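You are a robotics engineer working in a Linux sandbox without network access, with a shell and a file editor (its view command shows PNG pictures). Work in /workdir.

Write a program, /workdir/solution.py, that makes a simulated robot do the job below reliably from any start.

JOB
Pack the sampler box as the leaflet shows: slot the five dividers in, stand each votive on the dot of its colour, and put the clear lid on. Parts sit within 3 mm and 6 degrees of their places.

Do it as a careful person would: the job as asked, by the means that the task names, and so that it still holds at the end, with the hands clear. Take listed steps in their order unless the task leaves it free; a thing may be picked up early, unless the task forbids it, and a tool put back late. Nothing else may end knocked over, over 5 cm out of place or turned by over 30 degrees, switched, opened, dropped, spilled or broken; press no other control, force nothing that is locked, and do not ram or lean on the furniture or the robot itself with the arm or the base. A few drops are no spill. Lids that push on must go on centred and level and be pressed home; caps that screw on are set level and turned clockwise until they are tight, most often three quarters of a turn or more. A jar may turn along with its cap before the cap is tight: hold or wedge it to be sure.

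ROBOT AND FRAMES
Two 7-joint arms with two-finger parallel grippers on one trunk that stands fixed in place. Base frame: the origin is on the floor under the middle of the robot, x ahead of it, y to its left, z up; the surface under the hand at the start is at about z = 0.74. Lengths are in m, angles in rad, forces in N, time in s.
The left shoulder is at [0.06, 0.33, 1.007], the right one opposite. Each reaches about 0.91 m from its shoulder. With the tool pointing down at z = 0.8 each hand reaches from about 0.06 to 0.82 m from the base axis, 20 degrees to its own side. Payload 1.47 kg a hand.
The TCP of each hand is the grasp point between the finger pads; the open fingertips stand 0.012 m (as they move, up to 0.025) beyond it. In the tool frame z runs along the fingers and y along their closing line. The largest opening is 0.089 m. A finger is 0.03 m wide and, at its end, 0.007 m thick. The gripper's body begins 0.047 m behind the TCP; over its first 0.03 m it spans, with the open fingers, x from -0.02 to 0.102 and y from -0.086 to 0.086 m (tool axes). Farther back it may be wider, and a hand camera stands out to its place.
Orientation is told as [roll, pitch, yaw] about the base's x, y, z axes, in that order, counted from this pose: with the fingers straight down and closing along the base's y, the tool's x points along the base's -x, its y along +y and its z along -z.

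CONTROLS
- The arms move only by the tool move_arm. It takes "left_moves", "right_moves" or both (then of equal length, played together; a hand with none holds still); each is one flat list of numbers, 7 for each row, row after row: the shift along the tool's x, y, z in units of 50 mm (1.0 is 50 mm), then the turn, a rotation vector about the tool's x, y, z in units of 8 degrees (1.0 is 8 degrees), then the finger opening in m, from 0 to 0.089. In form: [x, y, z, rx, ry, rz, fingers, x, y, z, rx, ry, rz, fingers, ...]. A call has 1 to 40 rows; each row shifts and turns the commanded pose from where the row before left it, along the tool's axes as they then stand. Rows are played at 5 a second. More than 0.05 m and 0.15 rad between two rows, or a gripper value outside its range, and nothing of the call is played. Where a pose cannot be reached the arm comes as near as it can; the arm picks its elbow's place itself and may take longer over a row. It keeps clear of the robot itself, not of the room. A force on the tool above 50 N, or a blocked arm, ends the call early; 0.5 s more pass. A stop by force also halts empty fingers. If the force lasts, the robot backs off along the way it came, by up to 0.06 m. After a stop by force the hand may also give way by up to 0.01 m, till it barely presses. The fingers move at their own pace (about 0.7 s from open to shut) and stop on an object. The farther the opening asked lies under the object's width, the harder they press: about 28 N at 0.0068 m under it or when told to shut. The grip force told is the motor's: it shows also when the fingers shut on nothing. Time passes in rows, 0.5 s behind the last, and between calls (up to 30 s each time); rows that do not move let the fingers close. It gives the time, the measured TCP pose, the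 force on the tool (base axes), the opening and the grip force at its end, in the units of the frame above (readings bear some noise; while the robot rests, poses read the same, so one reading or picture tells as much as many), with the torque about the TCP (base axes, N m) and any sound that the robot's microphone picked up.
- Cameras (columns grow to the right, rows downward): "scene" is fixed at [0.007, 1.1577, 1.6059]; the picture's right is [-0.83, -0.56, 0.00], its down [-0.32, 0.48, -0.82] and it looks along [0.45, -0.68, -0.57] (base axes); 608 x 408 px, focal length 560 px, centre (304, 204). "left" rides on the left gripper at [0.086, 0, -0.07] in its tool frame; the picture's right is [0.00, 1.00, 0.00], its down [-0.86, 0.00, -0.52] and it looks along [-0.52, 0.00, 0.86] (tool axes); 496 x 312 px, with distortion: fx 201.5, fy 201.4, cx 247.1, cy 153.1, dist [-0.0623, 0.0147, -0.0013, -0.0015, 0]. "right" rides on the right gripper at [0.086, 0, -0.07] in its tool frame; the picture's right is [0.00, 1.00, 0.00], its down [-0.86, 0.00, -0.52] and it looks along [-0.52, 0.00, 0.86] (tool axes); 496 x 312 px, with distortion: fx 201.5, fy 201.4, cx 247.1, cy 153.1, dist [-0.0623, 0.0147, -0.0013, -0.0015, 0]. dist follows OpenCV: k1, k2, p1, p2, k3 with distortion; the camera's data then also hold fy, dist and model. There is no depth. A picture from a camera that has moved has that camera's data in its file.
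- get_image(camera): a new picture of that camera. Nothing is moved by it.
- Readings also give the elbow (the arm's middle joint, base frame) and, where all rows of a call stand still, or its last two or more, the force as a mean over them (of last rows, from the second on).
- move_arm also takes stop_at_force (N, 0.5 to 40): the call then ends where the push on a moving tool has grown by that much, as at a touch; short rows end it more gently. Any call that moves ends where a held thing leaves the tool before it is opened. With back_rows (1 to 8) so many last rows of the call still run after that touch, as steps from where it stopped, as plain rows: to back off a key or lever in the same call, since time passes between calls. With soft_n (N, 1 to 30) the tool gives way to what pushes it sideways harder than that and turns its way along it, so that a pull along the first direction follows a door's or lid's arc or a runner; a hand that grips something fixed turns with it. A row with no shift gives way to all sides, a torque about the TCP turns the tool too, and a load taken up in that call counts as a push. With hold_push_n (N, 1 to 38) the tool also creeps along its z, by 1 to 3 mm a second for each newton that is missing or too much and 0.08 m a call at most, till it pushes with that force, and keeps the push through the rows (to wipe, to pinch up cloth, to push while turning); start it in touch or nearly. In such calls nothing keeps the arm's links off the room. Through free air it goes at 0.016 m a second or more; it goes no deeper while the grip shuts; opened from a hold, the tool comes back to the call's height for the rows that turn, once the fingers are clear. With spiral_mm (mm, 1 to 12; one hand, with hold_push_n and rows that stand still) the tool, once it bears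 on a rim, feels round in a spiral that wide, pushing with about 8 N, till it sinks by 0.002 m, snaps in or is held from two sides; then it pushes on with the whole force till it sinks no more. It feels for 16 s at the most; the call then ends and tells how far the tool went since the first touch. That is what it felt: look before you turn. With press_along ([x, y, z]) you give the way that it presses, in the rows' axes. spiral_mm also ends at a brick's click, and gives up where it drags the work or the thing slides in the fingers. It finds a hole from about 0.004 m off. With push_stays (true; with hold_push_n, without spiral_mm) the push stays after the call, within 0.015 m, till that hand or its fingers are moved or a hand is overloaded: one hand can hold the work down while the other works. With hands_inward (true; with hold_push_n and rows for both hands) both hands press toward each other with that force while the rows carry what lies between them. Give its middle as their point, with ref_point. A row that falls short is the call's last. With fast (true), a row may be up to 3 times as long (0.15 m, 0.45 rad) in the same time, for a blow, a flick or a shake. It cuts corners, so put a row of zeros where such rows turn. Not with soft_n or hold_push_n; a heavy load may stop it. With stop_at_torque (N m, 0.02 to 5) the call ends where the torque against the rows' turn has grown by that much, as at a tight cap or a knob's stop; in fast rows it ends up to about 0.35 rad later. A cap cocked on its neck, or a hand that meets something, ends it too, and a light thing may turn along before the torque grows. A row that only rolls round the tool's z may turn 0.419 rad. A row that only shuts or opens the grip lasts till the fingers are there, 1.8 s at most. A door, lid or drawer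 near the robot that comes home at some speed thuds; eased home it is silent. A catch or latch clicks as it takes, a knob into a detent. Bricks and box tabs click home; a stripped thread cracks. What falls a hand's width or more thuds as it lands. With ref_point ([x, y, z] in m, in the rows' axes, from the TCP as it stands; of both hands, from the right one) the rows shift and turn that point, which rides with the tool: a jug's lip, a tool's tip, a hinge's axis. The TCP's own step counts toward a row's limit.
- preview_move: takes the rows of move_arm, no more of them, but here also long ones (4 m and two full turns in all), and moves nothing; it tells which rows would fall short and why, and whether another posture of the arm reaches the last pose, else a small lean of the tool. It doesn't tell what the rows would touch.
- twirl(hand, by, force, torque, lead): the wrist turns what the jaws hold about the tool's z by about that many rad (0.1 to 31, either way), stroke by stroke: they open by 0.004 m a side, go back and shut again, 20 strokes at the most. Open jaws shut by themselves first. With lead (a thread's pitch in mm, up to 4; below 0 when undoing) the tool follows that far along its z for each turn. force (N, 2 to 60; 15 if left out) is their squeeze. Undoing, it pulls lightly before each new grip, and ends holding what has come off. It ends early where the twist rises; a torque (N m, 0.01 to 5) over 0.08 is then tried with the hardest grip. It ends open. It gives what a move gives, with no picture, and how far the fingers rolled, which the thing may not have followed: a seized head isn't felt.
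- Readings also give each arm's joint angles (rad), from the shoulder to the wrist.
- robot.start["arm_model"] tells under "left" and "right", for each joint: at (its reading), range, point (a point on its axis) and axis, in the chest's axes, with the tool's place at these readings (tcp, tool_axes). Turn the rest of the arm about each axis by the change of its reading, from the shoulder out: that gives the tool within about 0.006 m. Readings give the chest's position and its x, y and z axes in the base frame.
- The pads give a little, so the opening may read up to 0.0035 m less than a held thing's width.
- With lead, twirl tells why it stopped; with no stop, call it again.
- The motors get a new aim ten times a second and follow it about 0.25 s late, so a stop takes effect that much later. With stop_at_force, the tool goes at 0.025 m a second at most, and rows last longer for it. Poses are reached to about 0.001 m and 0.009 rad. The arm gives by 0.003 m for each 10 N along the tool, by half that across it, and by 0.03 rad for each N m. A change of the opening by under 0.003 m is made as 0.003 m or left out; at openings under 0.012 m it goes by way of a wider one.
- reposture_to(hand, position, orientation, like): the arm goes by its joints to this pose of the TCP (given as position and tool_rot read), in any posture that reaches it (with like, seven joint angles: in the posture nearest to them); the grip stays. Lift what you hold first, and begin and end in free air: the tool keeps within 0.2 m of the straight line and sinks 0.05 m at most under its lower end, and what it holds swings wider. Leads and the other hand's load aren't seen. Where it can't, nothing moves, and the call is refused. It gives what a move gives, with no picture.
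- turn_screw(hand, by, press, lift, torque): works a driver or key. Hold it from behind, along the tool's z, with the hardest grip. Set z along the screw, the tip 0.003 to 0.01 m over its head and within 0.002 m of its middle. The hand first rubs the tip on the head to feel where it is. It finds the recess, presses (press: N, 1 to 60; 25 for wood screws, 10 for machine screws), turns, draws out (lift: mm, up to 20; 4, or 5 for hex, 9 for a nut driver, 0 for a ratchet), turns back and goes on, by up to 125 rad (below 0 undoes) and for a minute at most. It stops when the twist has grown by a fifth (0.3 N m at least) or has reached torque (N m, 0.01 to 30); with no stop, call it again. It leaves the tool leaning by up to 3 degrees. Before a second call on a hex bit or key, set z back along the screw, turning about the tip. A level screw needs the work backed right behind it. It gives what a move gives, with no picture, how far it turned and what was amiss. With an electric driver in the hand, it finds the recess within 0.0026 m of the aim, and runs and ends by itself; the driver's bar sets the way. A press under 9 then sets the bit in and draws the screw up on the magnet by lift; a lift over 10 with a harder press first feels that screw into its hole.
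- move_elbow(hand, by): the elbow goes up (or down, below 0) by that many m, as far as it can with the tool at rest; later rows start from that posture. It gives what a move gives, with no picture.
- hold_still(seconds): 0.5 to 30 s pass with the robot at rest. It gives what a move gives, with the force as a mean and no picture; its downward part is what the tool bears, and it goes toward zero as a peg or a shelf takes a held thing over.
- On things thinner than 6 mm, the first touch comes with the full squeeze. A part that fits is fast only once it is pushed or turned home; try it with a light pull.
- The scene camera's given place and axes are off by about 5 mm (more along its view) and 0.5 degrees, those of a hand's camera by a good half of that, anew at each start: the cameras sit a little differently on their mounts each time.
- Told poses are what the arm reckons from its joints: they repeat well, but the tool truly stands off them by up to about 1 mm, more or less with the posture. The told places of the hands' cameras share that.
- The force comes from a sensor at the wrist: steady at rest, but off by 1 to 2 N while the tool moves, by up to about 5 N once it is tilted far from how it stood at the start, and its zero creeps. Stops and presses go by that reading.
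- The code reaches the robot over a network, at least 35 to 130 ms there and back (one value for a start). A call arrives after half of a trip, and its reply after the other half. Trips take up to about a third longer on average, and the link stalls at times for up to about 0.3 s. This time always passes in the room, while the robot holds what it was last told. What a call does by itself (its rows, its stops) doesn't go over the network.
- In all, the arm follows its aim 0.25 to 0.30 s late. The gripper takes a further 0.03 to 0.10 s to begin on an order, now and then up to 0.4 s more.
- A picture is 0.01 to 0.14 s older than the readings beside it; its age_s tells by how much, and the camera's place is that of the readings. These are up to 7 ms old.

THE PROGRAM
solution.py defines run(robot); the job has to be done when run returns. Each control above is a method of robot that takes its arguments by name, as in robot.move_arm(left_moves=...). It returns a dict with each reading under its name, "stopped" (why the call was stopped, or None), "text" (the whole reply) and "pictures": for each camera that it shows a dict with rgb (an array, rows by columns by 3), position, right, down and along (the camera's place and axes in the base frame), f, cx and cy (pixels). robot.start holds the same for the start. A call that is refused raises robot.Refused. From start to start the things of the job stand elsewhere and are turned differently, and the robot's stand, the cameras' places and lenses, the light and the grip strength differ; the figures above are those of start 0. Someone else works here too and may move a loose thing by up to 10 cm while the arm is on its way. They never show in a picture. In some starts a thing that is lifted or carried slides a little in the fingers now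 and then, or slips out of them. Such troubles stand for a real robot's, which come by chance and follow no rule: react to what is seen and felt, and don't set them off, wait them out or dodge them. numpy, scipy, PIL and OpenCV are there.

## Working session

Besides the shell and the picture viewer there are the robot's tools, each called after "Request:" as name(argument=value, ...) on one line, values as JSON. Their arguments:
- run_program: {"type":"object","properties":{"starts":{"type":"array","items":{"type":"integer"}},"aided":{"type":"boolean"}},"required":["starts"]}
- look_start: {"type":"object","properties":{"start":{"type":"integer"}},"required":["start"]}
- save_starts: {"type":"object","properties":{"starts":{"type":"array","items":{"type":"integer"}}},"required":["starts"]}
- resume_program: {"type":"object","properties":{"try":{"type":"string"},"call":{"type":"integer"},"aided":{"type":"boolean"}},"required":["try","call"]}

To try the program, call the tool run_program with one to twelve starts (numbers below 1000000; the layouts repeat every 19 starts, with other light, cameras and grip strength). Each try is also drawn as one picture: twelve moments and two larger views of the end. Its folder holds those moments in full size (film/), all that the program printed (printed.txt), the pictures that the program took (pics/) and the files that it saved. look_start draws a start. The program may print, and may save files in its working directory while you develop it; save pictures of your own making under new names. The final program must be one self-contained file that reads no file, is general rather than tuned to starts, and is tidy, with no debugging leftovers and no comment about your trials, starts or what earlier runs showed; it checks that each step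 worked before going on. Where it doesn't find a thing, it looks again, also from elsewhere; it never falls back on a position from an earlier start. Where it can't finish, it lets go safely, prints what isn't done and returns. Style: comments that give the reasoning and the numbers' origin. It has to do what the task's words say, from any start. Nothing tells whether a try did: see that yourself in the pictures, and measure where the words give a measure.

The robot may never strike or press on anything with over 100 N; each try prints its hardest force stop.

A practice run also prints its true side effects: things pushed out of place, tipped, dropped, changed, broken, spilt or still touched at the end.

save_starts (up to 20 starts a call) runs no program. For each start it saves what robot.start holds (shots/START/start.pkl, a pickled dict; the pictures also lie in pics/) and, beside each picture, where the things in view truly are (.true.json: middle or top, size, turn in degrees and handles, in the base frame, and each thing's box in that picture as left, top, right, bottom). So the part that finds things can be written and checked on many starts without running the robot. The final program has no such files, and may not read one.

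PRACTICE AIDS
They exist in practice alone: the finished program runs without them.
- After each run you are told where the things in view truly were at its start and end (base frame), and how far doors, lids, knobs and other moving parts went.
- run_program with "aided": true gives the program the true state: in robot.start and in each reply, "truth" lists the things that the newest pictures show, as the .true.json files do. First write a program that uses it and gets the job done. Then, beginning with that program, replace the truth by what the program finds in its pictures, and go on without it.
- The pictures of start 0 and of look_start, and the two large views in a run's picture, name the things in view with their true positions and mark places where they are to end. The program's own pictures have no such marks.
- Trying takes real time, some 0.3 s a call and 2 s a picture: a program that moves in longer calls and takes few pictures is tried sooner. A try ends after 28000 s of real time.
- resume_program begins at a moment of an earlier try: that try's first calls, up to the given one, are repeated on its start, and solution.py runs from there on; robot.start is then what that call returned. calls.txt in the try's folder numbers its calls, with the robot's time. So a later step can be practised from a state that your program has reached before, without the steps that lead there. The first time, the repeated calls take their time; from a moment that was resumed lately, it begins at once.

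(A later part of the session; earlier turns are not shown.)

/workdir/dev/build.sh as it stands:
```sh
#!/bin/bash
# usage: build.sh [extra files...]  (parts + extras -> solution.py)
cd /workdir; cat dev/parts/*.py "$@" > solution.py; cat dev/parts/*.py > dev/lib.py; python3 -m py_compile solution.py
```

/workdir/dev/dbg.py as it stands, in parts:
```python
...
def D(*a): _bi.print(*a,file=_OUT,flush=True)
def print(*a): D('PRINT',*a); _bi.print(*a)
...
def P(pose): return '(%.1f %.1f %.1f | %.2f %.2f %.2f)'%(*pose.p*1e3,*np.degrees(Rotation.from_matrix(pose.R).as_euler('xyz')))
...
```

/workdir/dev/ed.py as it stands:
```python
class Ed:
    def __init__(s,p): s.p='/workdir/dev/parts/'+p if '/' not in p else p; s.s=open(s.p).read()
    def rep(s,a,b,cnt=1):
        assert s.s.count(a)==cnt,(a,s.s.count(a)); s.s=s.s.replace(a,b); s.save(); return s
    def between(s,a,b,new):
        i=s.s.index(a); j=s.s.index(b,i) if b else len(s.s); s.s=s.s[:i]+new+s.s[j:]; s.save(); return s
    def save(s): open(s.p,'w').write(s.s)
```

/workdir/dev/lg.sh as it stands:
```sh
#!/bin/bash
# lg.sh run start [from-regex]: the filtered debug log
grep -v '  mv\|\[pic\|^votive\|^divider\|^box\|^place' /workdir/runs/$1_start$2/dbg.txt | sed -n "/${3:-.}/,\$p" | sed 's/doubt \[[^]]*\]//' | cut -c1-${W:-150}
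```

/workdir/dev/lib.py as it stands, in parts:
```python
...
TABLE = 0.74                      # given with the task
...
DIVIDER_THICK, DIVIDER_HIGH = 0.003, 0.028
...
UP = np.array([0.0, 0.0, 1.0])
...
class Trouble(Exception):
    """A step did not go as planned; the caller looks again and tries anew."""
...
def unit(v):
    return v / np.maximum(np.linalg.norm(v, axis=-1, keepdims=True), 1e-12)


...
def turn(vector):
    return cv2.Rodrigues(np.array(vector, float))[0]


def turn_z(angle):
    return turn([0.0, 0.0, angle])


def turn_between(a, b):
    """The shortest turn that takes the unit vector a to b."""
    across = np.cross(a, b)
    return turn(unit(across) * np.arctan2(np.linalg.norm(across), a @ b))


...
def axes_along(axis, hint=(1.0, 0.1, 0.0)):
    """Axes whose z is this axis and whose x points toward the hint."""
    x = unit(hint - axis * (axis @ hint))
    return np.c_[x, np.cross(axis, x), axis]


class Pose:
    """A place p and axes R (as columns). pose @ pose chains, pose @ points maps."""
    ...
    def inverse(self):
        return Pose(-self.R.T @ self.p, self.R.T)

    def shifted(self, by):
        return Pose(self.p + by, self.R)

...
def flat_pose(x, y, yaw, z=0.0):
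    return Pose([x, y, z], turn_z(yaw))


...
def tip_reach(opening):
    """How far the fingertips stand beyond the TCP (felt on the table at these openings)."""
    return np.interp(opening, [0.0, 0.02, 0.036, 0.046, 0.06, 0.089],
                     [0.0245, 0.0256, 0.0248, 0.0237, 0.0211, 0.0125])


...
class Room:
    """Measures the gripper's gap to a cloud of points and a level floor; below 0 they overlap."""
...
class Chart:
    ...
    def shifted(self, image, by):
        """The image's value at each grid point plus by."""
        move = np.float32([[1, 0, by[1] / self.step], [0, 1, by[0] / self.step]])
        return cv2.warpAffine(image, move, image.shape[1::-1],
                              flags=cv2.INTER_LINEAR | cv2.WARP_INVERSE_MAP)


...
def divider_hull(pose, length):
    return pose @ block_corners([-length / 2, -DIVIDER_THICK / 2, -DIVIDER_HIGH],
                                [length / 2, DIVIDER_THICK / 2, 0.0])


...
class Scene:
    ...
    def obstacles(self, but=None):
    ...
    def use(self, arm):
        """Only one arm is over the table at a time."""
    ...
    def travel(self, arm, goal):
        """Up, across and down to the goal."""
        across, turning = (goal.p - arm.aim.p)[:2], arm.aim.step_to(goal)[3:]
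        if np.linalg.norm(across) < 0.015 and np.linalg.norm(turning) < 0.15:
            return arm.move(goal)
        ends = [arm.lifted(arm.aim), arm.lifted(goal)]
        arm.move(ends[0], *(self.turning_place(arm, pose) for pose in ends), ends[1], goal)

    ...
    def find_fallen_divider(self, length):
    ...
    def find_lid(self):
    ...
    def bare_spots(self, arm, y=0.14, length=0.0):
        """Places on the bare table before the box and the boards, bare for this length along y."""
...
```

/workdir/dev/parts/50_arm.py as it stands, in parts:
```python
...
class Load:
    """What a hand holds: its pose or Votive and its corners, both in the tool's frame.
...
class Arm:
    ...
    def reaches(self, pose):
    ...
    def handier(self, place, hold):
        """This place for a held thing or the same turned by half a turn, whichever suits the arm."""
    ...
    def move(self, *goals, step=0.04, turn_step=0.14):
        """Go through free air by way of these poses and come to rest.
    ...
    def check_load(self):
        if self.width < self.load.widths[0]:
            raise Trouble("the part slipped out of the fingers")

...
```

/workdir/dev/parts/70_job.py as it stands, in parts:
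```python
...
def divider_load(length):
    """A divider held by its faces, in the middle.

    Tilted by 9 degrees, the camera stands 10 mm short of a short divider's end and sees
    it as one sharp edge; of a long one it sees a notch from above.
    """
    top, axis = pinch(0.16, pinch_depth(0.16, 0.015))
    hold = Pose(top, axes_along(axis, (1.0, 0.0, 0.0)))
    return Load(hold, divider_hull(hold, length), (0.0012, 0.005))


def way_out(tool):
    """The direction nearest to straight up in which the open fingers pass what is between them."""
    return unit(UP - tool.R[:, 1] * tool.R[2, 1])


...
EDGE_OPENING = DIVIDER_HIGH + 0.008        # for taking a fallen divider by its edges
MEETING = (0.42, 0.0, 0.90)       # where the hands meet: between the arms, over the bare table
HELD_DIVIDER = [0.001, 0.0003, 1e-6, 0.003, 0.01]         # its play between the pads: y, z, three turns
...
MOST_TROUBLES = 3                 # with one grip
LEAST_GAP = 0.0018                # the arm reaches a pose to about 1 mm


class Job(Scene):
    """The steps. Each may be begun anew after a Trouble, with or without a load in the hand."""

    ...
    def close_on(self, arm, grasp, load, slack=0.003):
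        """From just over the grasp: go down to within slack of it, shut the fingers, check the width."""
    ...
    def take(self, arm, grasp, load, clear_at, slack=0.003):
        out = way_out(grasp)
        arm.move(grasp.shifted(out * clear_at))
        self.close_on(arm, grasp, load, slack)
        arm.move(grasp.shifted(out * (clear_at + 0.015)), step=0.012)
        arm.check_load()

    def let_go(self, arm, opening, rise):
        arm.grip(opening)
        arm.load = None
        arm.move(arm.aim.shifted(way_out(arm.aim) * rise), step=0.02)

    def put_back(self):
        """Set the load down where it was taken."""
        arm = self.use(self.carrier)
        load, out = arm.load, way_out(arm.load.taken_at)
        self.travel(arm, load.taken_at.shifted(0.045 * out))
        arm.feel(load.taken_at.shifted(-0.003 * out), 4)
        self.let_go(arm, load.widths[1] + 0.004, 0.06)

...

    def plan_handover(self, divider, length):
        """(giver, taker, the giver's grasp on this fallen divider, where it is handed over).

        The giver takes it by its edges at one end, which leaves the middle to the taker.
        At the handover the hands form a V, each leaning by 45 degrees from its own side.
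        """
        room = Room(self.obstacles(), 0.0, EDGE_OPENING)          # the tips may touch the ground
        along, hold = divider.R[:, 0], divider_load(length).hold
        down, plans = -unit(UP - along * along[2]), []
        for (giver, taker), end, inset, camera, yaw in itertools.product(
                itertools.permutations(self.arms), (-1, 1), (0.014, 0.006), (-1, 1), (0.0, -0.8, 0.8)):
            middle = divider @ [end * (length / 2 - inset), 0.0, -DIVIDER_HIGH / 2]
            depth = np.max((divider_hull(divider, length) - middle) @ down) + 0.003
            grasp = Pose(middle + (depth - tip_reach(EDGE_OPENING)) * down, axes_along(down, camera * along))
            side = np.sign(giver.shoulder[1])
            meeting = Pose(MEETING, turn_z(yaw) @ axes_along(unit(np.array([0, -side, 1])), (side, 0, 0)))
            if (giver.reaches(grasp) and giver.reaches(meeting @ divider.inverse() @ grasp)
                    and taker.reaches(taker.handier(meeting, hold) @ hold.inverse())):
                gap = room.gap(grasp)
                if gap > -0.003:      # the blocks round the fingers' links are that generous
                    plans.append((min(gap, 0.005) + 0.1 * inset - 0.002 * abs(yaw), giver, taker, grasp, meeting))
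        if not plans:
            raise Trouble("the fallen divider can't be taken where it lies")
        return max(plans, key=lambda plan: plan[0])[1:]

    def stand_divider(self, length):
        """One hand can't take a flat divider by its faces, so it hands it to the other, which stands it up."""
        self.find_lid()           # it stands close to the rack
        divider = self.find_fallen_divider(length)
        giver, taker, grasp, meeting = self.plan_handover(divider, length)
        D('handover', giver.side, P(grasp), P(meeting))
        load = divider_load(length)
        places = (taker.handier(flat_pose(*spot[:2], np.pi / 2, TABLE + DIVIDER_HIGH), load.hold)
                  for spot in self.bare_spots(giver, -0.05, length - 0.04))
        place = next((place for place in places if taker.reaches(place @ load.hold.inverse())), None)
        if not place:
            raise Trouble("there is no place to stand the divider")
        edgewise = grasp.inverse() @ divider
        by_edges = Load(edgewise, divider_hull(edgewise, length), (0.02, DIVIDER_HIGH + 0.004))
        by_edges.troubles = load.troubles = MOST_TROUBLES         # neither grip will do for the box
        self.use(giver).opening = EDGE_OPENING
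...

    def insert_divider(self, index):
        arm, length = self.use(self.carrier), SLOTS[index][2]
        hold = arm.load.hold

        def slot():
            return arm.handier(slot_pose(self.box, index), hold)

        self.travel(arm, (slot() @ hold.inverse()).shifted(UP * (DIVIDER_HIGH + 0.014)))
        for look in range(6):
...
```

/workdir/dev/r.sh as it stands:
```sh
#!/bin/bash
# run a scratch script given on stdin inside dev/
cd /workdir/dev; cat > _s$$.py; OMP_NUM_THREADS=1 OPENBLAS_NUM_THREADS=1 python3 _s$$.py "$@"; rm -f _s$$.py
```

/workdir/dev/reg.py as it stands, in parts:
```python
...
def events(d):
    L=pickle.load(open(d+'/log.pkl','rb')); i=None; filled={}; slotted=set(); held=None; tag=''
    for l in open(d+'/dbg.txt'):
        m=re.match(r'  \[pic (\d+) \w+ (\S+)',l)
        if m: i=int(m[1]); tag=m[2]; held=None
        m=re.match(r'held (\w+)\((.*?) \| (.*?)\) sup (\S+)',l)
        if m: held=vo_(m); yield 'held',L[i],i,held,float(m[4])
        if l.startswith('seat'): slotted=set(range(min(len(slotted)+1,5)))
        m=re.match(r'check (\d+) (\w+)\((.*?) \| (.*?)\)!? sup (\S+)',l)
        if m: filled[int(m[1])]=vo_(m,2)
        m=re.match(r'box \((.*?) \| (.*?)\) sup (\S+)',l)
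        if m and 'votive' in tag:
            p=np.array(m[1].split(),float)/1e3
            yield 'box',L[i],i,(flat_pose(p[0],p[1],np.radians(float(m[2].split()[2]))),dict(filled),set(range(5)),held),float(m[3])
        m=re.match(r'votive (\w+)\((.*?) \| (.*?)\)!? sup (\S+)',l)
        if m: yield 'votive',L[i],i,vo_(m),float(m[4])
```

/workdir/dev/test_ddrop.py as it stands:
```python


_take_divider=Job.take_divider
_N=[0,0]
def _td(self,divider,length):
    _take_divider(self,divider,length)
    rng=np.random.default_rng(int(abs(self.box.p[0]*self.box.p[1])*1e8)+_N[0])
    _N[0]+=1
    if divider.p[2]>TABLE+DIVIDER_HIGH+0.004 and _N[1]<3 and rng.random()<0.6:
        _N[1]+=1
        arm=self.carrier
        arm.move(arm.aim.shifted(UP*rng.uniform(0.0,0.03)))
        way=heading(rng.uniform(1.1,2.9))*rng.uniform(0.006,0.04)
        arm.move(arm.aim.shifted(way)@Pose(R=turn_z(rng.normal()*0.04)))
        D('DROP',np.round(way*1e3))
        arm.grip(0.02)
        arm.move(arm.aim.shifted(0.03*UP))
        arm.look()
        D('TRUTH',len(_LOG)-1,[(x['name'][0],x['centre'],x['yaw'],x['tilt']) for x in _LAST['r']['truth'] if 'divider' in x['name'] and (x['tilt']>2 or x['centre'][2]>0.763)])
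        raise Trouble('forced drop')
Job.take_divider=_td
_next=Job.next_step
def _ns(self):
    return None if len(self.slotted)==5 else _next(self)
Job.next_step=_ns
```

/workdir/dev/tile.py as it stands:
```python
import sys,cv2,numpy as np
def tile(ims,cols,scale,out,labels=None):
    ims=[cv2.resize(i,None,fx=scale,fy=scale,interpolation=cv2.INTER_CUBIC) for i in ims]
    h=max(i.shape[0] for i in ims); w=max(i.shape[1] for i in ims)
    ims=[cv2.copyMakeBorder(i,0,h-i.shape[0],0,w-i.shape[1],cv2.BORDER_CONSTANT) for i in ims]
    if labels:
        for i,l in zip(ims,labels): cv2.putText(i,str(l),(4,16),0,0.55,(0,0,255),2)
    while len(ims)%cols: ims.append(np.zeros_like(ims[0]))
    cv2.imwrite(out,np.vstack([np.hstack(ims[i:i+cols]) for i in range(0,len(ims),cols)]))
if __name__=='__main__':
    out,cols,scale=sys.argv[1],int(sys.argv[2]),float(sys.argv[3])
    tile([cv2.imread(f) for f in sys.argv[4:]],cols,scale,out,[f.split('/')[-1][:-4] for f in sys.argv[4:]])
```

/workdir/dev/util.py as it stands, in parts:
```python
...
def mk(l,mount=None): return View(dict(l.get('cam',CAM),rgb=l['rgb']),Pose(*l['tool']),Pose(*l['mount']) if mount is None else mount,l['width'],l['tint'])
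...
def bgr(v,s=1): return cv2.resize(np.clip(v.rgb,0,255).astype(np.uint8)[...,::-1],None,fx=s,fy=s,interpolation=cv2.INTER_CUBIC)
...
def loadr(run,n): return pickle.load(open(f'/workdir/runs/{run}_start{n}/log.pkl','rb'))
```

Request:
run_program(starts=[3,4,5,6], aided=true)

```text
start 3: the program ran to its end; ended at 452 s after 222 calls; force stops 0; side effects: none; picture: runs/032_start3/film.png
truly, at the start (base frame, m): sampler box middle [0.525, -0.091, 0.757], turned -88.0 degrees; long divider middle [0.619, -0.373, 0.762], turned -90.0 degrees; long divider middle [0.588, -0.373, 0.762], turned -90.0 degrees; short divider middle [0.557, -0.373, 0.762], turned -90.0 degrees; short divider middle [0.526, -0.373, 0.762], turned -90.0 degrees; short divider middle [0.495, -0.373, 0.762], turned -90.0 degrees; votive middle [0.577, 0.22, 0.773], turned -90.0 degrees; votive middle [0.648, 0.066, 0.773], turned -55.0 degrees; votive middle [0.51, 0.153, 0.773], turned -90.0 degrees; votive middle [0.644, 0.22, 0.773], turned -90.0 degrees; votive middle [0.711, 0.086, 0.773], turned -90.0 degrees; votive middle [0.577, 0.153, 0.773], turned -90.0 degrees; votive middle [0.585, 0.333, 0.765], turned 142.0 degrees; votive middle [0.51, 0.086, 0.773], turned -90.0 degrees; votive middle [0.644, 0.153, 0.773], turned -90.0 degrees; votive middle [0.51, 0.22, 0.773], turned -90.0 degrees
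truly, at the end (base frame, m): sampler box middle [0.526, -0.091, 0.757], turned -88.0 degrees; long divider middle [0.5, -0.092, 0.761], turned -88.0 degrees; long divider middle [0.552, -0.09, 0.761], turned -88.0 degrees; short divider middle [0.524, -0.039, 0.761], turned 2.0 degrees; short divider middle [0.525, -0.091, 0.761], turned 2.0 degrees; short divider middle [0.528, -0.143, 0.761], turned 2.0 degrees; votive middle [0.577, 0.22, 0.773], turned -90.0 degrees; votive middle [0.648, 0.066, 0.773], turned -55.0 degrees; votive middle [0.51, 0.153, 0.773], turned -90.0 degrees; votive middle [0.644, 0.22, 0.773], turned -90.0 degrees; votive middle [0.711, 0.086, 0.773], turned -90.0 degrees; votive middle [0.577, 0.153, 0.773], turned -90.0 degrees; votive middle [0.585, 0.333, 0.765], turned 142.0 degrees; votive middle [0.51, 0.086, 0.773], turned -90.0 degrees; votive middle [0.644, 0.153, 0.773], turned -90.0 degrees; votive middle [0.51, 0.22, 0.773], turned -90.0 degrees
slot in divider 1: forced drop
slot in divider 3: forced drop
slot in divider 4: forced drop
slot in divider 4: the right arm: stopped in row 6 (right hand): the held thing left the tool; the commanded pose is now the measured one
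The box is packed and closed.

start 4: the program ran to its end; ended at 2049 s after 847 calls; force stops 0; side effects: none; picture: runs/032_start4/film.png
truly, at the start (base frame, m): sampler box middle [0.551, 0.057, 0.757], turned 3.0 degrees; long divider middle [0.669, -0.223, 0.762], turned -90.0 degrees; long divider middle [0.638, -0.223, 0.762], turned -90.0 degrees; short divider middle [0.607, -0.223, 0.762], turned -90.0 degrees; short divider middle [0.576, -0.223, 0.762], turned -90.0 degrees; short divider middle [0.545, -0.223, 0.762], turned -90.0 degrees; votive middle [0.627, 0.37, 0.773], turned -90.0 degrees; votive middle [0.694, 0.236, 0.773], turned -90.0 degrees; votive middle [0.56, 0.303, 0.773], turned -90.0 degrees; votive middle [0.694, 0.37, 0.773], turned -90.0 degrees; votive middle [0.782, 0.27, 0.773], turned 168.0 degrees; votive middle [0.627, 0.303, 0.773], turned -90.0 degrees; votive middle [0.78, 0.35, 0.773], turned 105.0 degrees; votive middle [0.56, 0.236, 0.773], turned -90.0 degrees; votive middle [0.694, 0.303, 0.773], turned -90.0 degrees; votive middle [0.56, 0.37, 0.773], turned -90.0 degrees
truly, at the end (base frame, m): sampler box middle [0.551, 0.057, 0.757], turned 3.0 degrees; long divider middle [0.613, -0.125, 0.756], turned -53.0 degrees; long divider middle [0.552, 0.032, 0.761], turned 3.0 degrees; short divider middle [0.606, -0.223, 0.762], turned -90.0 degrees; short divider middle [0.576, -0.223, 0.762], turned -90.0 degrees; short divider middle [0.545, -0.223, 0.762], turned -90.0 degrees; votive middle [0.627, 0.37, 0.773], turned -90.0 degrees; votive middle [0.694, 0.236, 0.773], turned -90.0 degrees; votive middle [0.694, 0.37, 0.773], turned -90.0 degrees; votive middle [0.782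, 0.27, 0.773], turned 168.0 degrees; votive middle [0.627, 0.303, 0.773], turned -90.0 degrees; votive middle [0.78, 0.35, 0.773], turned 105.0 degrees; votive middle [0.56, 0.236, 0.773], turned -90.0 degrees; votive middle [0.694, 0.303, 0.773], turned -90.0 degrees; votive middle [0.56, 0.37, 0.773], turned -90.0 degrees; votive middle [0.675, 0.511, 0.765], turned 81.0 degrees
slot in divider 2: forced drop
slot in divider 2: forced drop
slot in divider 2: the right arm: stopped in row 11 (right hand): the held thing left the tool; the commanded pose is now the measured one
slot in divider 2: the fallen divider can't be taken where it lies
slot in divider 2: the fallen divider can't be taken where it lies
slot in divider 2: the fallen divider can't be taken where it lies
slot in divider 2: the fallen divider can't be taken where it lies
slot in divider 2: the fallen divider can't be taken where it lies
slot in divider 2: the fallen divider can't be taken where it lies
slot in divider 2: the fallen divider can't be taken where it lies
slot in divider 2: the fallen divider can't be taken where it lies
slot in divider 2: the fallen divider can't be taken where it lies
Not finished: could not slot in divider 2. Dividers in: 1 of 5; votives on their dots: 0 of 12; lid not on.

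start 5: the program ran to its end; ended at 407 s after 178 calls; force stops 0; side effects: none; picture: runs/032_start5/film.png
truly, at the start (base frame, m): sampler box middle [0.546, 0.109, 0.757], turned 94.0 degrees; long divider middle [0.669, -0.173, 0.762], turned -90.0 degrees; long divider middle [0.638, -0.173, 0.762], turned -90.0 degrees; short divider middle [0.607, -0.173, 0.762], turned -90.0 degrees; short divider middle [0.576, -0.173, 0.762], turned -90.0 degrees; short divider middle [0.545, -0.173, 0.762], turned -90.0 degrees; votive middle [0.626, 0.42, 0.773], turned -90.0 degrees; votive middle [0.693, 0.286, 0.773], turned -90.0 degrees; votive middle [0.559, 0.353, 0.773], turned -90.0 degrees; votive middle [0.693, 0.42, 0.773], turned -90.0 degrees; votive middle [0.818, 0.275, 0.768], turned 21.0 degrees; votive middle [0.626, 0.353, 0.773], turned -90.0 degrees; votive middle [0.78, 0.526, 0.765], turned 152.0 degrees; votive middle [0.559, 0.286, 0.773], turned -90.0 degrees; votive middle [0.693, 0.353, 0.773], turned -90.0 degrees; votive middle [0.559, 0.42, 0.773], turned -90.0 degrees
truly, at the end (base frame, m): sampler box middle [0.546, 0.108, 0.757], turned 94.0 degrees; long divider middle [0.52, 0.106, 0.761], turned 94.0 degrees; long divider middle [0.572, 0.11, 0.761], turned 94.0 degrees; short divider middle [0.542, 0.16, 0.761], turned 4.0 degrees; short divider middle [0.546, 0.108, 0.761], turned 4.0 degrees; short divider middle [0.55, 0.056, 0.761], turned 4.0 degrees; votive middle [0.626, 0.42, 0.773], turned -90.0 degrees; votive middle [0.693, 0.286, 0.773], turned -90.0 degrees; votive middle [0.559, 0.353, 0.773], turned -90.0 degrees; votive middle [0.693, 0.42, 0.773], turned -90.0 degrees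; votive middle [0.818, 0.275, 0.768], turned 21.0 degrees; votive middle [0.626, 0.353, 0.773], turned -90.0 degrees; votive middle [0.78, 0.526, 0.765], turned 152.0 degrees; votive middle [0.559, 0.286, 0.773], turned -90.0 degrees; votive middle [0.693, 0.353, 0.773], turned -90.0 degrees; votive middle [0.559, 0.42, 0.773], turned -90.0 degrees
slot in divider 4: forced drop
slot in divider 5: forced drop
slot in divider 5: forced drop
The box is packed and closed.

start 6: the program ran to its end; ended at 666 s after 288 calls; force stops 0; side effects: none; picture: runs/032_start6/film.png
truly, at the start (base frame, m): sampler box middle [0.626, 0.035, 0.757], turned -94.0 degrees; long divider middle [0.67, -0.228, 0.762], turned -90.0 degrees; long divider middle [0.639, -0.228, 0.762], turned -90.0 degrees; short divider middle [0.608, -0.228, 0.762], turned -90.0 degrees; short divider middle [0.577, -0.228, 0.762], turned -90.0 degrees; short divider middle [0.546, -0.227, 0.762], turned -90.0 degrees; votive middle [0.626, 0.37, 0.773], turned -90.0 degrees; votive middle [0.693, 0.236, 0.773], turned -90.0 degrees; votive middle [0.559, 0.303, 0.773], turned -90.0 degrees; votive middle [0.693, 0.37, 0.773], turned -90.0 degrees; votive middle [0.779, 0.24, 0.773], turned -116.0 degrees; votive middle [0.626, 0.303, 0.773], turned -90.0 degrees; votive middle [0.817, 0.474, 0.765], turned 143.0 degrees; votive middle [0.559, 0.236, 0.773], turned -90.0 degrees; votive middle [0.693, 0.303, 0.773], turned -90.0 degrees; votive middle [0.559, 0.37, 0.773], turned -90.0 degrees
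truly, at the end (base frame, m): sampler box middle [0.626, 0.036, 0.757], turned -93.0 degrees; long divider middle [0.652, 0.035, 0.761], turned 87.0 degrees; long divider middle [0.6, 0.037, 0.761], turned 87.0 degrees; short divider middle [0.629, 0.088, 0.761], turned -4.0 degrees; short divider middle [0.626, 0.036, 0.761], turned -3.0 degrees; short divider middle [0.623, -0.016, 0.761], turned -3.0 degrees; votive middle [0.626, 0.37, 0.773], turned -90.0 degrees; votive middle [0.693, 0.236, 0.773], turned -90.0 degrees; votive middle [0.559, 0.303, 0.773], turned -90.0 degrees; votive middle [0.693, 0.37, 0.773], turned -90.0 degrees; votive middle [0.779, 0.24, 0.773], turned -116.0 degrees; votive middle [0.626, 0.303, 0.773], turned -90.0 degrees; votive middle [0.817, 0.474, 0.765], turned 143.0 degrees; votive middle [0.559, 0.236, 0.773], turned -90.0 degrees; votive middle [0.693, 0.303, 0.773], turned -90.0 degrees; votive middle [0.559, 0.37, 0.773], turned -90.0 degrees
slot in divider 1: forced drop
slot in divider 1: forced drop
slot in divider 3: forced drop
The box is packed and closed.
```

```bash
cd /workdir/dev; for s in 3 4 5 6; do echo "=== $s"; W=150 ./lg.sh 032 $s 'DROP' | grep  '^TRUTH\|^fallen\|^handover\|^LOST\|^rack' | head -16; done; ./r.sh <<'E'
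from util import *
import re
L=loadr('032',4)
t=open('/workdir/runs/032_start4/dbg.txt').read()
i=t.index("the fallen divider can't")
n=int(re.findall(r'\[pic (\d+)',t[:i])[-1])
print(n,[ (x['name'],x['centre'],x['yaw'],x['tilt']) for x in L[n]['truth'] if 'long' in x['name']])
cv2.imwrite('/workdir/v/flat.png',np.hstack([bgr(mk(L[k]),1.3) for k in (n-1,n)]))
E
```

```text
=== 3
TRUTH 18 [('l', [0.591, -0.349, 0.771], -92.0, 5)]
LOST (590.7 -344.7 878.9 | -179.83 -9.40 -91.71)
rack (591.7 -349.7 785.2 | -0.02 -5.07 87.53) sup 0.97 n 124
rack (619.6 -372.6 776.1 | -0.00 -0.00 89.82) sup 0.98 n 125
rack (495.9 -372.9 776.0 | 0.00 -0.00 89.85) sup 1.00 n 77
TRUTH 36 []
LOST (474.8 -358.9 904.0 | 180.00 -9.40 -89.82)
rack (475.0 -361.3 776.0 | 0.00 -0.00 89.98) sup 0.89 n 78
rack (526.8 -372.4 776.0 | 0.00 -0.00 89.80) sup 1.00 n 88
TRUTH 48 [('s', [0.523, -0.337, 0.772], -89.0, 7)]
LOST (522.6 -332.1 887.2 | 179.89 -9.00 -88.50)
rack (522.8 -338.1 785.2 | -0.00 -7.20 91.44) sup 0.93 n 75
LOST (523.0 -337.4 842.5 | 179.89 -2.01 -88.73)
rack (522.7 -338.8 785.3 | 0.00 -7.25 91.47) sup 0.93 n 75
rack (557.8 -372.8 776.0 | 0.00 0.00 89.78) sup 1.00 n 73
=== 4
TRUTH 21 [('l', [0.648, -0.199, 0.774], -90.0, 0)]
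LOST (647.8 -196.3 881.7 | 180.00 -9.22 -89.93)
rack (647.7 -198.4 787.5 | -0.00 -0.08 90.31) sup 0.99 n 127
TRUTH 26 [('l', [0.652, -0.191, 0.761], -87.0, 90)]
LOST (636.3 -189.2 908.6 | 179.60 -9.11 -87.70)
fallen (233.5 -485.8 760.0 | 0.00 0.00 88.21) 0.16 (229.3 -425.1 743.6 | 39.47 -3.51 91.23) sup 0.55 n 31
fallen (313.7 -596.1 760.0 | 0.00 0.00 -174.90) 0.119 (361.9 -587.0 741.2 | 116.59 -2.07 4.17) sup 0.70 n 21
fallen (635.1 169.3 760.0 | 0.00 0.00 -174.02) 0.11 (586.0 170.2 757.1 | 74.80 0.41 -177.36) sup 0.33 n 37
fallen (670.8 -56.2 760.0 | 0.00 0.00 -165.39) 0.12 (619.3 -80.8 777.3 | 79.20 -18.27 9.62) sup 0.31 n 35
fallen (652.3 -191.2 760.0 | 0.00 0.00 92.70) 0.216 (665.4 -190.8 761.4 | 90.47 0.05 92.77) sup 0.96 n 108
handover right (646.5 -90.6 781.6 | 180.00 -0.05 -87.23) (420.0 0.0 900.0 | 45.00 0.00 180.00)
LOST (515.6 -65.1 885.5 | -168.60 13.87 -50.97)
fallen (233.3 -492.8 760.0 | 0.00 0.00 89.53) 0.168 (235.5 -467.0 742.1 | 141.35 0.78 -90.57) sup 0.45 n 25
fallen (314.1 -594.0 760.0 | 0.00 0.00 -172.58) 0.122 (261.1 -571.5 741.4 | 56.60 2.82 -172.84) sup 0.48 n 24
fallen (377.6 -475.4 760.0 | 0.00 0.00 70.80) 0.109 (411.3 -424.4 752.9 | 105.35 5.87 72.02) sup 0.39 n 17
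fallen (413.8 -327.4 760.0 | 0.00 0.00 64.93) 0.117 (455.5 -280.9 745.9 | 144.64 8.36 57.01) sup 0.27 n 30
=== 5
TRUTH 30 [('s', [0.563, -0.146, 0.771], -87.0, 6)]
LOST (563.8 -144.5 896.8 | 179.37 -9.17 -86.49)
rack (563.2 -147.5 784.2 | 0.05 -6.46 93.54) sup 0.91 n 80
rack (606.9 -172.4 776.0 | 0.00 0.00 90.01) sup 1.00 n 88
TRUTH 39 [('s', [0.598, -0.164, 0.774], -89.0, 0)]
LOST (598.6 -161.1 889.6 | 179.89 -9.22 -89.42)
rack (598.4 -163.5 787.7 | 0.00 0.08 90.68) sup 0.92 n 81
TRUTH 44 [('s', [0.585, -0.13, 0.772], -90.0, 8)]
LOST (585.1 -124.5 895.8 | -179.71 -9.11 -90.39)
rack (585.5 -131.4 785.9 | 0.03 -7.67 89.67) sup 0.99 n 87
=== 6
TRUTH 17 [('l', [0.632, -0.204, 0.774], -89.0, 0)]
LOST (632.4 -201.9 887.7 | 179.60 -9.00 -88.50)
rack (631.7 -204.2 788.5 | -0.00 -0.32 91.59) sup 0.98 n 111
TRUTH 22 [('l', [0.623, -0.19, 0.761], -90.0, 90), ('s', [0.607, -0.228, 0.762], -90.0, 5)]
LOST (629.8 -188.6 909.1 | -180.00 -8.88 -88.38)
rack (669.6 -227.9 776.1 | -0.00 -0.00 90.05) sup 0.99 n 127
fallen (232.8 -429.2 760.0 | 0.00 0.00 88.75) 0.125 (225.6 -384.8 747.6 | 118.87 4.42 -93.66) sup 0.50 n 28
fallen (346.7 -603.0 760.0 | 0.00 0.00 -170.14) 0.1 (292.1 -604.6 735.6 | -176.36 -4.10 7.27) sup 0.45 n 19
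fallen (670.7 169.5 760.0 | 0.00 0.00 -178.49) 0.146 (692.3 184.9 766.1 | 96.72 12.05 -179.95) sup 0.42 n 47
fallen (625.1 -194.0 760.0 | 0.00 0.00 89.96) 0.217 (609.5 -190.4 761.6 | 90.67 0.19 -90.03) sup 0.99 n 87
handover left (623.5 -97.5 782.2 | -180.00 0.19 -90.03) (420.0 0.0 900.0 | 45.00 0.00 0.00)
rack (400.9 -40.9 768.0 | 0.00 0.00 89.92) sup 0.88 n 111
rack (545.4 -227.8 776.0 | 0.00 -0.00 90.05) sup 1.00 n 78
TRUTH 69 [('s', [0.607, -0.228, 0.762], -90.0, 5), ('s', [0.553, -0.208, 0.774], -89.0, 0)]
LOST (552.9 -206.2 895.1 | 179.77 -9.63 -88.79)
rack (552.9 -209.0 787.7 | 0.00 -0.35 91.29) sup 0.89 n 78
94 [('long divider', [0.613, -0.125, 0.756], -53.0, 95), ('long divider', [0.552, 0.032, 0.761], 3.0, 0)]
```

View /workdir/v/flat.png

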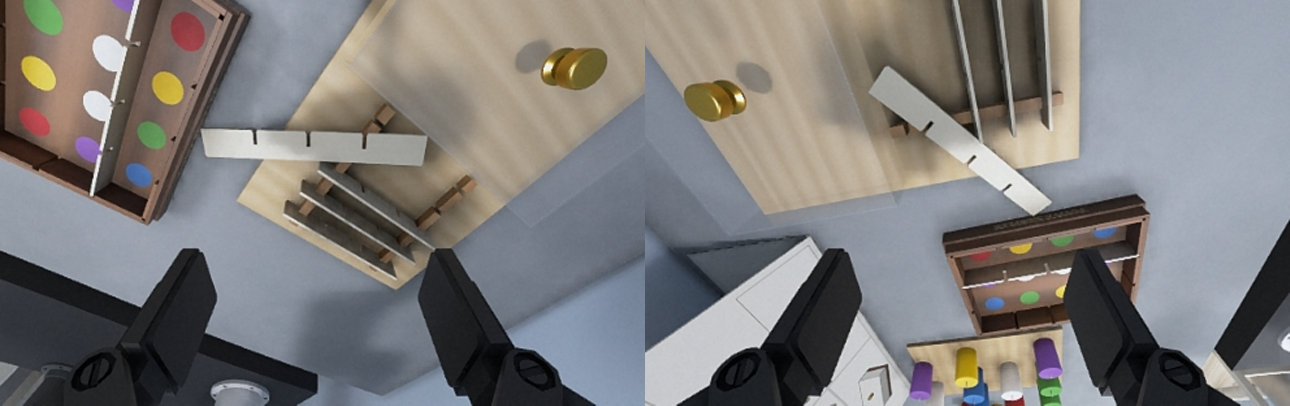

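```bash
cd /workdir/dev; for r in 032_start4 032_start6 030_start2; do grep -A22 '^handover' ../runs/$r/dbg.txt | grep '  mv' | sed 's/ el=.*as=/ /' | cut -c1-170 | sed -n '3,17p'; echo; done
```

```text
  mv r n=3 t=422.1 p=[646.7, -91.1, 821.2] miss=[0.5, -0.2, 0.4] [-0.1, 0.0, -0.2] F=[0.3, 0.3, 0.2] w=0.0364/0 0.01  
  mv r n=9 t=424.6 p=[646.9, -90.6, 780.7] miss=[0.1, -0.4, 0.9] [-0.1, 0.0, -0.2] F=[0.0, 0.5, 0.2] w=0.0364/0 0.01  
  mv r n=2 t=425.8 p=[646.9, -90.6, 781.0] miss=[0.0, -0.3, 0.3] [-0.1, 0.0, 0.4] F=[0.1, 0.2, 0.5] w=0.0279/28 0.01  
  mv r n=7 t=427.8 p=[646.7, -90.6, 836.5] miss=[0.0, -0.2, 0.1] [-0.1, 0.0, 0.3] F=[0.0, 0.2, 0.0] w=0.0279/28 0.01  
  mv r n=24 t=430.6 p=[515.5, -65.2, 885.4] miss=[196.4, 42.1, -16.8] [-25.5, 12.9, 51.2] F=[0.0, -0.1, 0.0] w=0.0000/20 0.02 stopped in row 11 (right hand): the held thi
  mv r n=2 t=431.6 p=[515.6, -65.1, 885.5] miss=[-0.0, -0.2, -0.1] [0.0, 0.0, 0.0] F=[0.4, 0.1, 0.0] w=0.0000/20 0.02  
  mv r n=2 t=432.6 p=[515.6, -65.1, 885.5] miss=[-0.0, -0.1, -0.0] [0.0, -0.0, 0.0] F=[0.4, 0.1, 0.0] w=0.0000/20 0.02  
  mv r n=30 t=440.0 p=[556.6, 7.4, 1022.1] miss=[0.0, -0.3, 0.4] [-0.1, -0.2, 0.0] F=[0.3, 0.1, 0.2] w=0.0888/0 0.05  
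  mv r n=31 t=447.7 p=[580.9, -233.3, 974.9] miss=[-0.2, -0.7, -0.9] [0.2, -0.1, -0.2] F=[0.3, 0.4, 0.1] w=0.0888/0 0.00  
  mv r n=18 t=452.1 p=[588.7, -216.7, 974.9] miss=[-0.1, -0.3, -0.9] [-0.1, -0.0, 0.1] F=[0.1, 0.3, 0.0] w=0.0888/0 0.01  

  mv l n=23 t=433.8 p=[279.5, 579.6, 1020.1] miss=[-0.5, 0.4, -0.1] [-0.1, -0.2, 0.2] F=[0.0, 1.2, 0.4] w=0.0887/0 0.08  
  mv l n=27 t=441.6 p=[623.6, -96.8, 841.7] miss=[-0.7, -0.1, 0.5] [0.1, -0.1, -0.2] F=[0.1, 0.5, 0.5] w=0.0355/0 0.04  
  mv l n=2 t=442.8 p=[623.2, -97.6, 823.1] miss=[0.1, 0.3, -0.9] [0.1, -0.1, -0.2] F=[-0.1, 0.9, 0.6] w=0.0355/0 0.04  
  mv l n=10 t=445.4 p=[623.6, -97.1, 781.7] miss=[-0.4, -0.1, 0.5] [0.1, -0.1, -0.2] F=[-0.1, 0.9, 0.4] w=0.0355/0 0.04  
  mv l n=2 t=446.6 p=[623.6, -97.2, 781.7] miss=[-0.2, -0.0, 0.4] [0.0, -0.1, -0.1] F=[-0.1, 1.0, 0.6] w=0.0279/26 0.04  
  mv l n=7 t=448.7 p=[624.0, -97.4, 837.1] miss=[-0.1, -0.5, 0.1] [-0.2, 0.2, 0.4] F=[0.0, 0.8, 0.0] w=0.0279/25 0.04  
  mv l n=31 t=455.5 p=[326.8, 24.5, 904.5] miss=[0.2, 0.1, -0.9] [0.1, -0.1, 0.3] F=[-0.1, 1.4, 0.5] w=0.0279/26 0.06  
  mv r n=25 t=461.8 p=[417.2, -36.9, 936.4] miss=[-0.3, 0.4, -0.2] [-0.2, 0.1, 0.1] F=[-0.5, -0.8, 0.1] w=0.0203/0 0.00  
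  mv r n=10 t=464.4 p=[417.0, -8.3, 908.1] miss=[-0.5, 0.1, -0.0] [-0.2, 0.2, -0.0] F=[-0.2, -0.6, 0.2] w=0.0203/0 0.00  
  mv r n=2 t=465.6 p=[417.2, -8.3, 908.0] miss=[-0.2, 0.2, 0.1] [0.1, -0.0, -0.0] F=[-1.5, -1.2, 0.2] w=0.0032/24 0.00  
  mv l n=2 t=467.1 p=[327.2, 24.8, 903.7] miss=[0.5, -0.7, -0.3] [0.2, -0.1, 0.2] F=[0.1, 0.9, 0.4] w=0.0460/0 0.06  
  mv l n=6 t=468.9 p=[327.3, 67.7, 945.9] miss=[0.3, -0.4, -0.4] [-0.1, -0.1, -0.1] F=[-0.2, 1.0, 0.2] w=0.0460/0 0.08  
  mv l n=6 t=471.8 p=[327.7, 140.5, 946.2] miss=[0.2, -0.8, -0.7] [-0.0, 0.1, -0.1] F=[-0.3, 0.9, -0.3] w=0.0460/0 0.06  
  mv l n=6 t=474.6 p=[328.1, 235.8, 946.0] miss=[0.5, -0.3, -0.1] [-0.3, -0.2, 0.2] F=[0.4, 0.5, 0.0] w=0.0460/0 0.07  
  mv l n=14 t=479.1 p=[279.4, 579.5, 1019.4] miss=[-0.6, 0.5, 0.6] [0.1, -0.2, -0.1] F=[0.1, 0.4, 0.4] w=0.0460/0 0.07  

  mv r n=2 t=443.8 p=[636.5, -209.5, 821.1] miss=[0.1, -0.2, 0.5] [0.1, 0.1, -0.2] F=[-0.3, -0.4, 1.0] w=0.0364/0 0.00  
  mv r n=9 t=446.3 p=[636.6, -209.7, 780.5] miss=[-0.1, -0.1, 1.1] [0.1, 0.1, -0.2] F=[-0.1, -0.5, 1.0] w=0.0364/0 0.00  
  mv r n=2 t=447.5 p=[637.0, -210.0, 780.6] miss=[-0.4, 0.3, 0.7] [-0.0, -0.1, 0.1] F=[-0.1, -0.6, 1.3] w=0.0280/28 0.00  
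  mv r n=7 t=449.6 p=[636.6, -209.9, 837.0] miss=[-0.3, -0.1, -0.4] [0.0, 0.0, 0.0] F=[-0.1, -0.5, 0.7] w=0.0280/28 0.00  
  mv r n=25 t=455.3 p=[514.0, -22.6, 902.8] miss=[1.1, 0.2, 1.1] [-0.2, -0.1, 0.0] F=[-0.2, 0.0, -0.7] w=0.0280/27 0.00  
  mv l n=29 t=462.4 p=[416.8, 35.9, 937.2] miss=[-0.7, 0.9, -0.1] [0.1, -0.1, 0.1] F=[0.3, 0.2, 0.2] w=0.0204/0 0.04  
  mv l n=10 t=465.1 p=[417.4, 8.2, 908.8] miss=[-0.1, 0.4, -0.4] [0.1, -0.1, 0.1] F=[0.3, 0.0, 0.1] w=0.0204/0 0.02  
  mv l n=2 t=466.5 p=[417.5, 8.4, 908.3] miss=[0.0, -0.2, -0.0] [0.1, 0.1, -0.1] F=[0.5, 1.1, 0.2] w=0.0032/25 0.02  
  mv r n=2 t=467.8 p=[513.4, -23.0, 903.1] miss=[0.1, 0.2, 0.3] [-0.1, -0.3, 0.0] F=[-0.1, 0.1, -0.6] w=0.0456/0 0.00  
  mv r n=6 t=469.6 p=[513.1, -65.0, 946.2] miss=[-0.2, 0.1, 0.0] [0.1, 0.1, -0.1] F=[-0.1, 0.0, -0.6] w=0.0456/0 0.00  
  mv r n=21 t=474.5 p=[498.9, -378.3, 1020.1] miss=[-1.1, -0.0, -0.1] [-0.0, 0.1, 0.1] F=[-0.1, -0.6, 0.8] w=0.0456/0 0.01  
  mv l n=28 t=481.9 p=[369.2, 52.7, 825.3] miss=[-0.1, 0.8, -0.3] [0.0, 0.1, -0.1] F=[0.2, 0.0, 0.1] w=0.0028/25 0.00  
  mv l n=11 t=484.9 p=[369.6, 52.7, 780.0] miss=[0.4, 0.4, -3.0] [0.0, -0.1, -0.1] F=[0.3, -0.2, 0.7] w=0.0028/25 0.04 stopped in row 11 (left hand): the force on the too
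  mv l n=2 t=486.0 p=[369.5, 52.8, 779.9] miss=[-0.1, 0.1, 0.1] [0.0, 0.0, 0.0] F=[0.2, -0.2, 0.2] w=0.0080/0 0.04  
  mv l n=6 t=487.9 p=[369.4, 52.7, 840.4] miss=[0.1, 0.2, -0.4] [0.0, 0.1, 0.5] F=[0.3, -0.2, -0.2] w=0.0080/0 0.01  
```

```bash
cd /workdir/dev; python3 - <<'E'
from ed import Ed
e=Ed('70_job.py')
e.between('    def plan_handover(self','    def insert_divider','''    def plan_handover(self, divider, length):
        """How to take this fallen divider by its edges and hand it over: a Handover.

        The hands form a V, each leaning by 45 degrees from its own side. They are 65 mm
        apart along the divider, which leaves 25 mm between their bodies.
        """
        room = Room(self.obstacles(), 0.0, EDGE_OPENING)          # the tips may touch the ground
        along, hold = divider.R[:, 0], divider_load(length).hold
        down, plans = -unit(UP - along * along[2]), []
        for (giver, taker), x, camera, yaw in itertools.product(
                itertools.permutations(self.arms), np.linspace(-1, 1, 26) * (length / 2 - 0.006),
                (-1, 1), (0.0, -0.8, 0.8)):
            middle = divider @ [x, 0.0, -DIVIDER_HIGH / 2]
            depth = np.max((divider_hull(divider, length) - middle) @ down) + 0.003
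            grasp = Pose(middle + (depth - tip_reach(EDGE_OPENING)) * down, axes_along(down, camera * along))
            side = np.sign(giver.shoulder[1])
            meeting = Pose(MEETING, turn_z(yaw) @ axes_along(unit(np.array([0, -side, 1])), (side, 0, 0)))
            off_middle = np.sign(x) * min(abs(x) - 0.065, 0.0)
            pinch_at = taker.handier(meeting @ Pose([off_middle, 0, 0]), hold) @ hold.inverse()
            offer = meeting @ divider.inverse() @ grasp
            if giver.reaches(grasp) and giver.reaches(offer) and taker.reaches(pinch_at):
                gap = room.gap(grasp)
                if gap > -0.003:      # the blocks round the fingers' links are that generous
                    merit = min(gap, 0.005) - 0.02 * abs(abs(x) - 0.065) - 0.002 * abs(yaw)
                    plans.append((merit, Handover(giver, grasp, taker, pinch_at, meeting)))
        if not plans:
            raise Trouble("the fallen divider can't be taken where it lies")
        return max(plans, key=lambda plan: plan[0])[1]

    def stand_divider(self, length):
        """A flat divider's faces can't be pinched, so one hand holds it up for the other."""
        self.find_lid()           # it stands close to the rack
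        divider = self.find_fallen_divider(length)
        giver, grasp, taker, pinch_at, meeting = self.plan_handover(divider, length)
        D('handover', giver.side, P(grasp), P(meeting), P(pinch_at))
        by_edges, by_faces = (Load(hold, divider_hull(hold, length), widths) for hold, widths in
                              ((grasp.inverse() @ divider, EDGE_WIDTHS), (pinch_at.inverse() @ meeting, FACE_WIDTHS)))
        by_edges.troubles = by_faces.troubles = MOST_TROUBLES     # neither grip will do for the box
        places = (taker.handier(flat_pose(*spot[:2], np.pi / 2, TABLE + DIVIDER_HIGH), by_faces.hold)
                  for spot in self.bare_spots(giver, -0.05, length - 0.04))
        place = next((place for place in places if taker.reaches(place @ by_faces.hold.inverse())), None)
        if not place:
            raise Trouble("there is no place to stand the divider")
        self.use(giver).opening = EDGE_OPENING
        self.travel(giver, grasp.shifted(0.06 * UP))
        self.take(giver, grasp, by_edges, 0.04, 0.0055)
        offer = meeting @ by_edges.hold.inverse()
        # It is carried level, since its far end would dip if the hand leaned while it turns.
        self.travel(giver, Pose(offer.p, turn_between(offer.R[:, 2], -UP) @ offer.R))
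        giver.move(offer)
        giver.check_load()
        self.working, taker.opening = taker, 0.02
        self.travel(taker, pinch_at.shifted(0.04 * way_out(pinch_at)))
        self.close_on(taker, pinch_at, by_faces)
        by_faces.taken_at = place @ by_faces.hold.inverse()
        self.dividers.append((place, length))
        self.working = giver
        self.let_go(giver, EDGE_OPENING + 0.01, 0.06)
        self.put_back()

''')
e.rep('''    return Load(hold, divider_hull(hold, length), (0.0012, 0.005))''','''    return Load(hold, divider_hull(hold, length), FACE_WIDTHS)''')
e.rep('''MEETING = (0.42''','''FACE_WIDTHS, EDGE_WIDTHS = (0.0012, 0.005), (0.02, DIVIDER_HIGH + 0.004)      # as the fingers read them
MEETING = (0.42''')
e.rep('''LEAST_GAP = 0.0018                # the arm reaches a pose to about 1 mm
''','''LEAST_GAP = 0.0018                # the arm reaches a pose to about 1 mm

# The giver's pose at the fallen divider; the taker's and the divider's where the hands meet.
Handover = collections.namedtuple("Handover", "giver grasp taker pinch_at meeting")
''')
E
python3 - <<'E'
import re
s=open('/workdir/dev/test_ddrop.py').read()
s=s.replace("        D('DROP',np.round(way*1e3))\n","        arm.move(arm.aim@Pose(R=turn([rng.choice([-1,1])*rng.uniform(0.15,0.4),0,0])))\n        D('DROP',np.round(way*1e3))\n").replace("rng.uniform(0.006,0.04)","rng.uniform(0.006,0.07)").replace('_N[1]<3','_N[1]<2')
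open('/workdir/dev/test_dflat.py','w').write(s)
E
./build.sh dev/dbg.py dev/test_dflat.py
```

```text
(no output)
```

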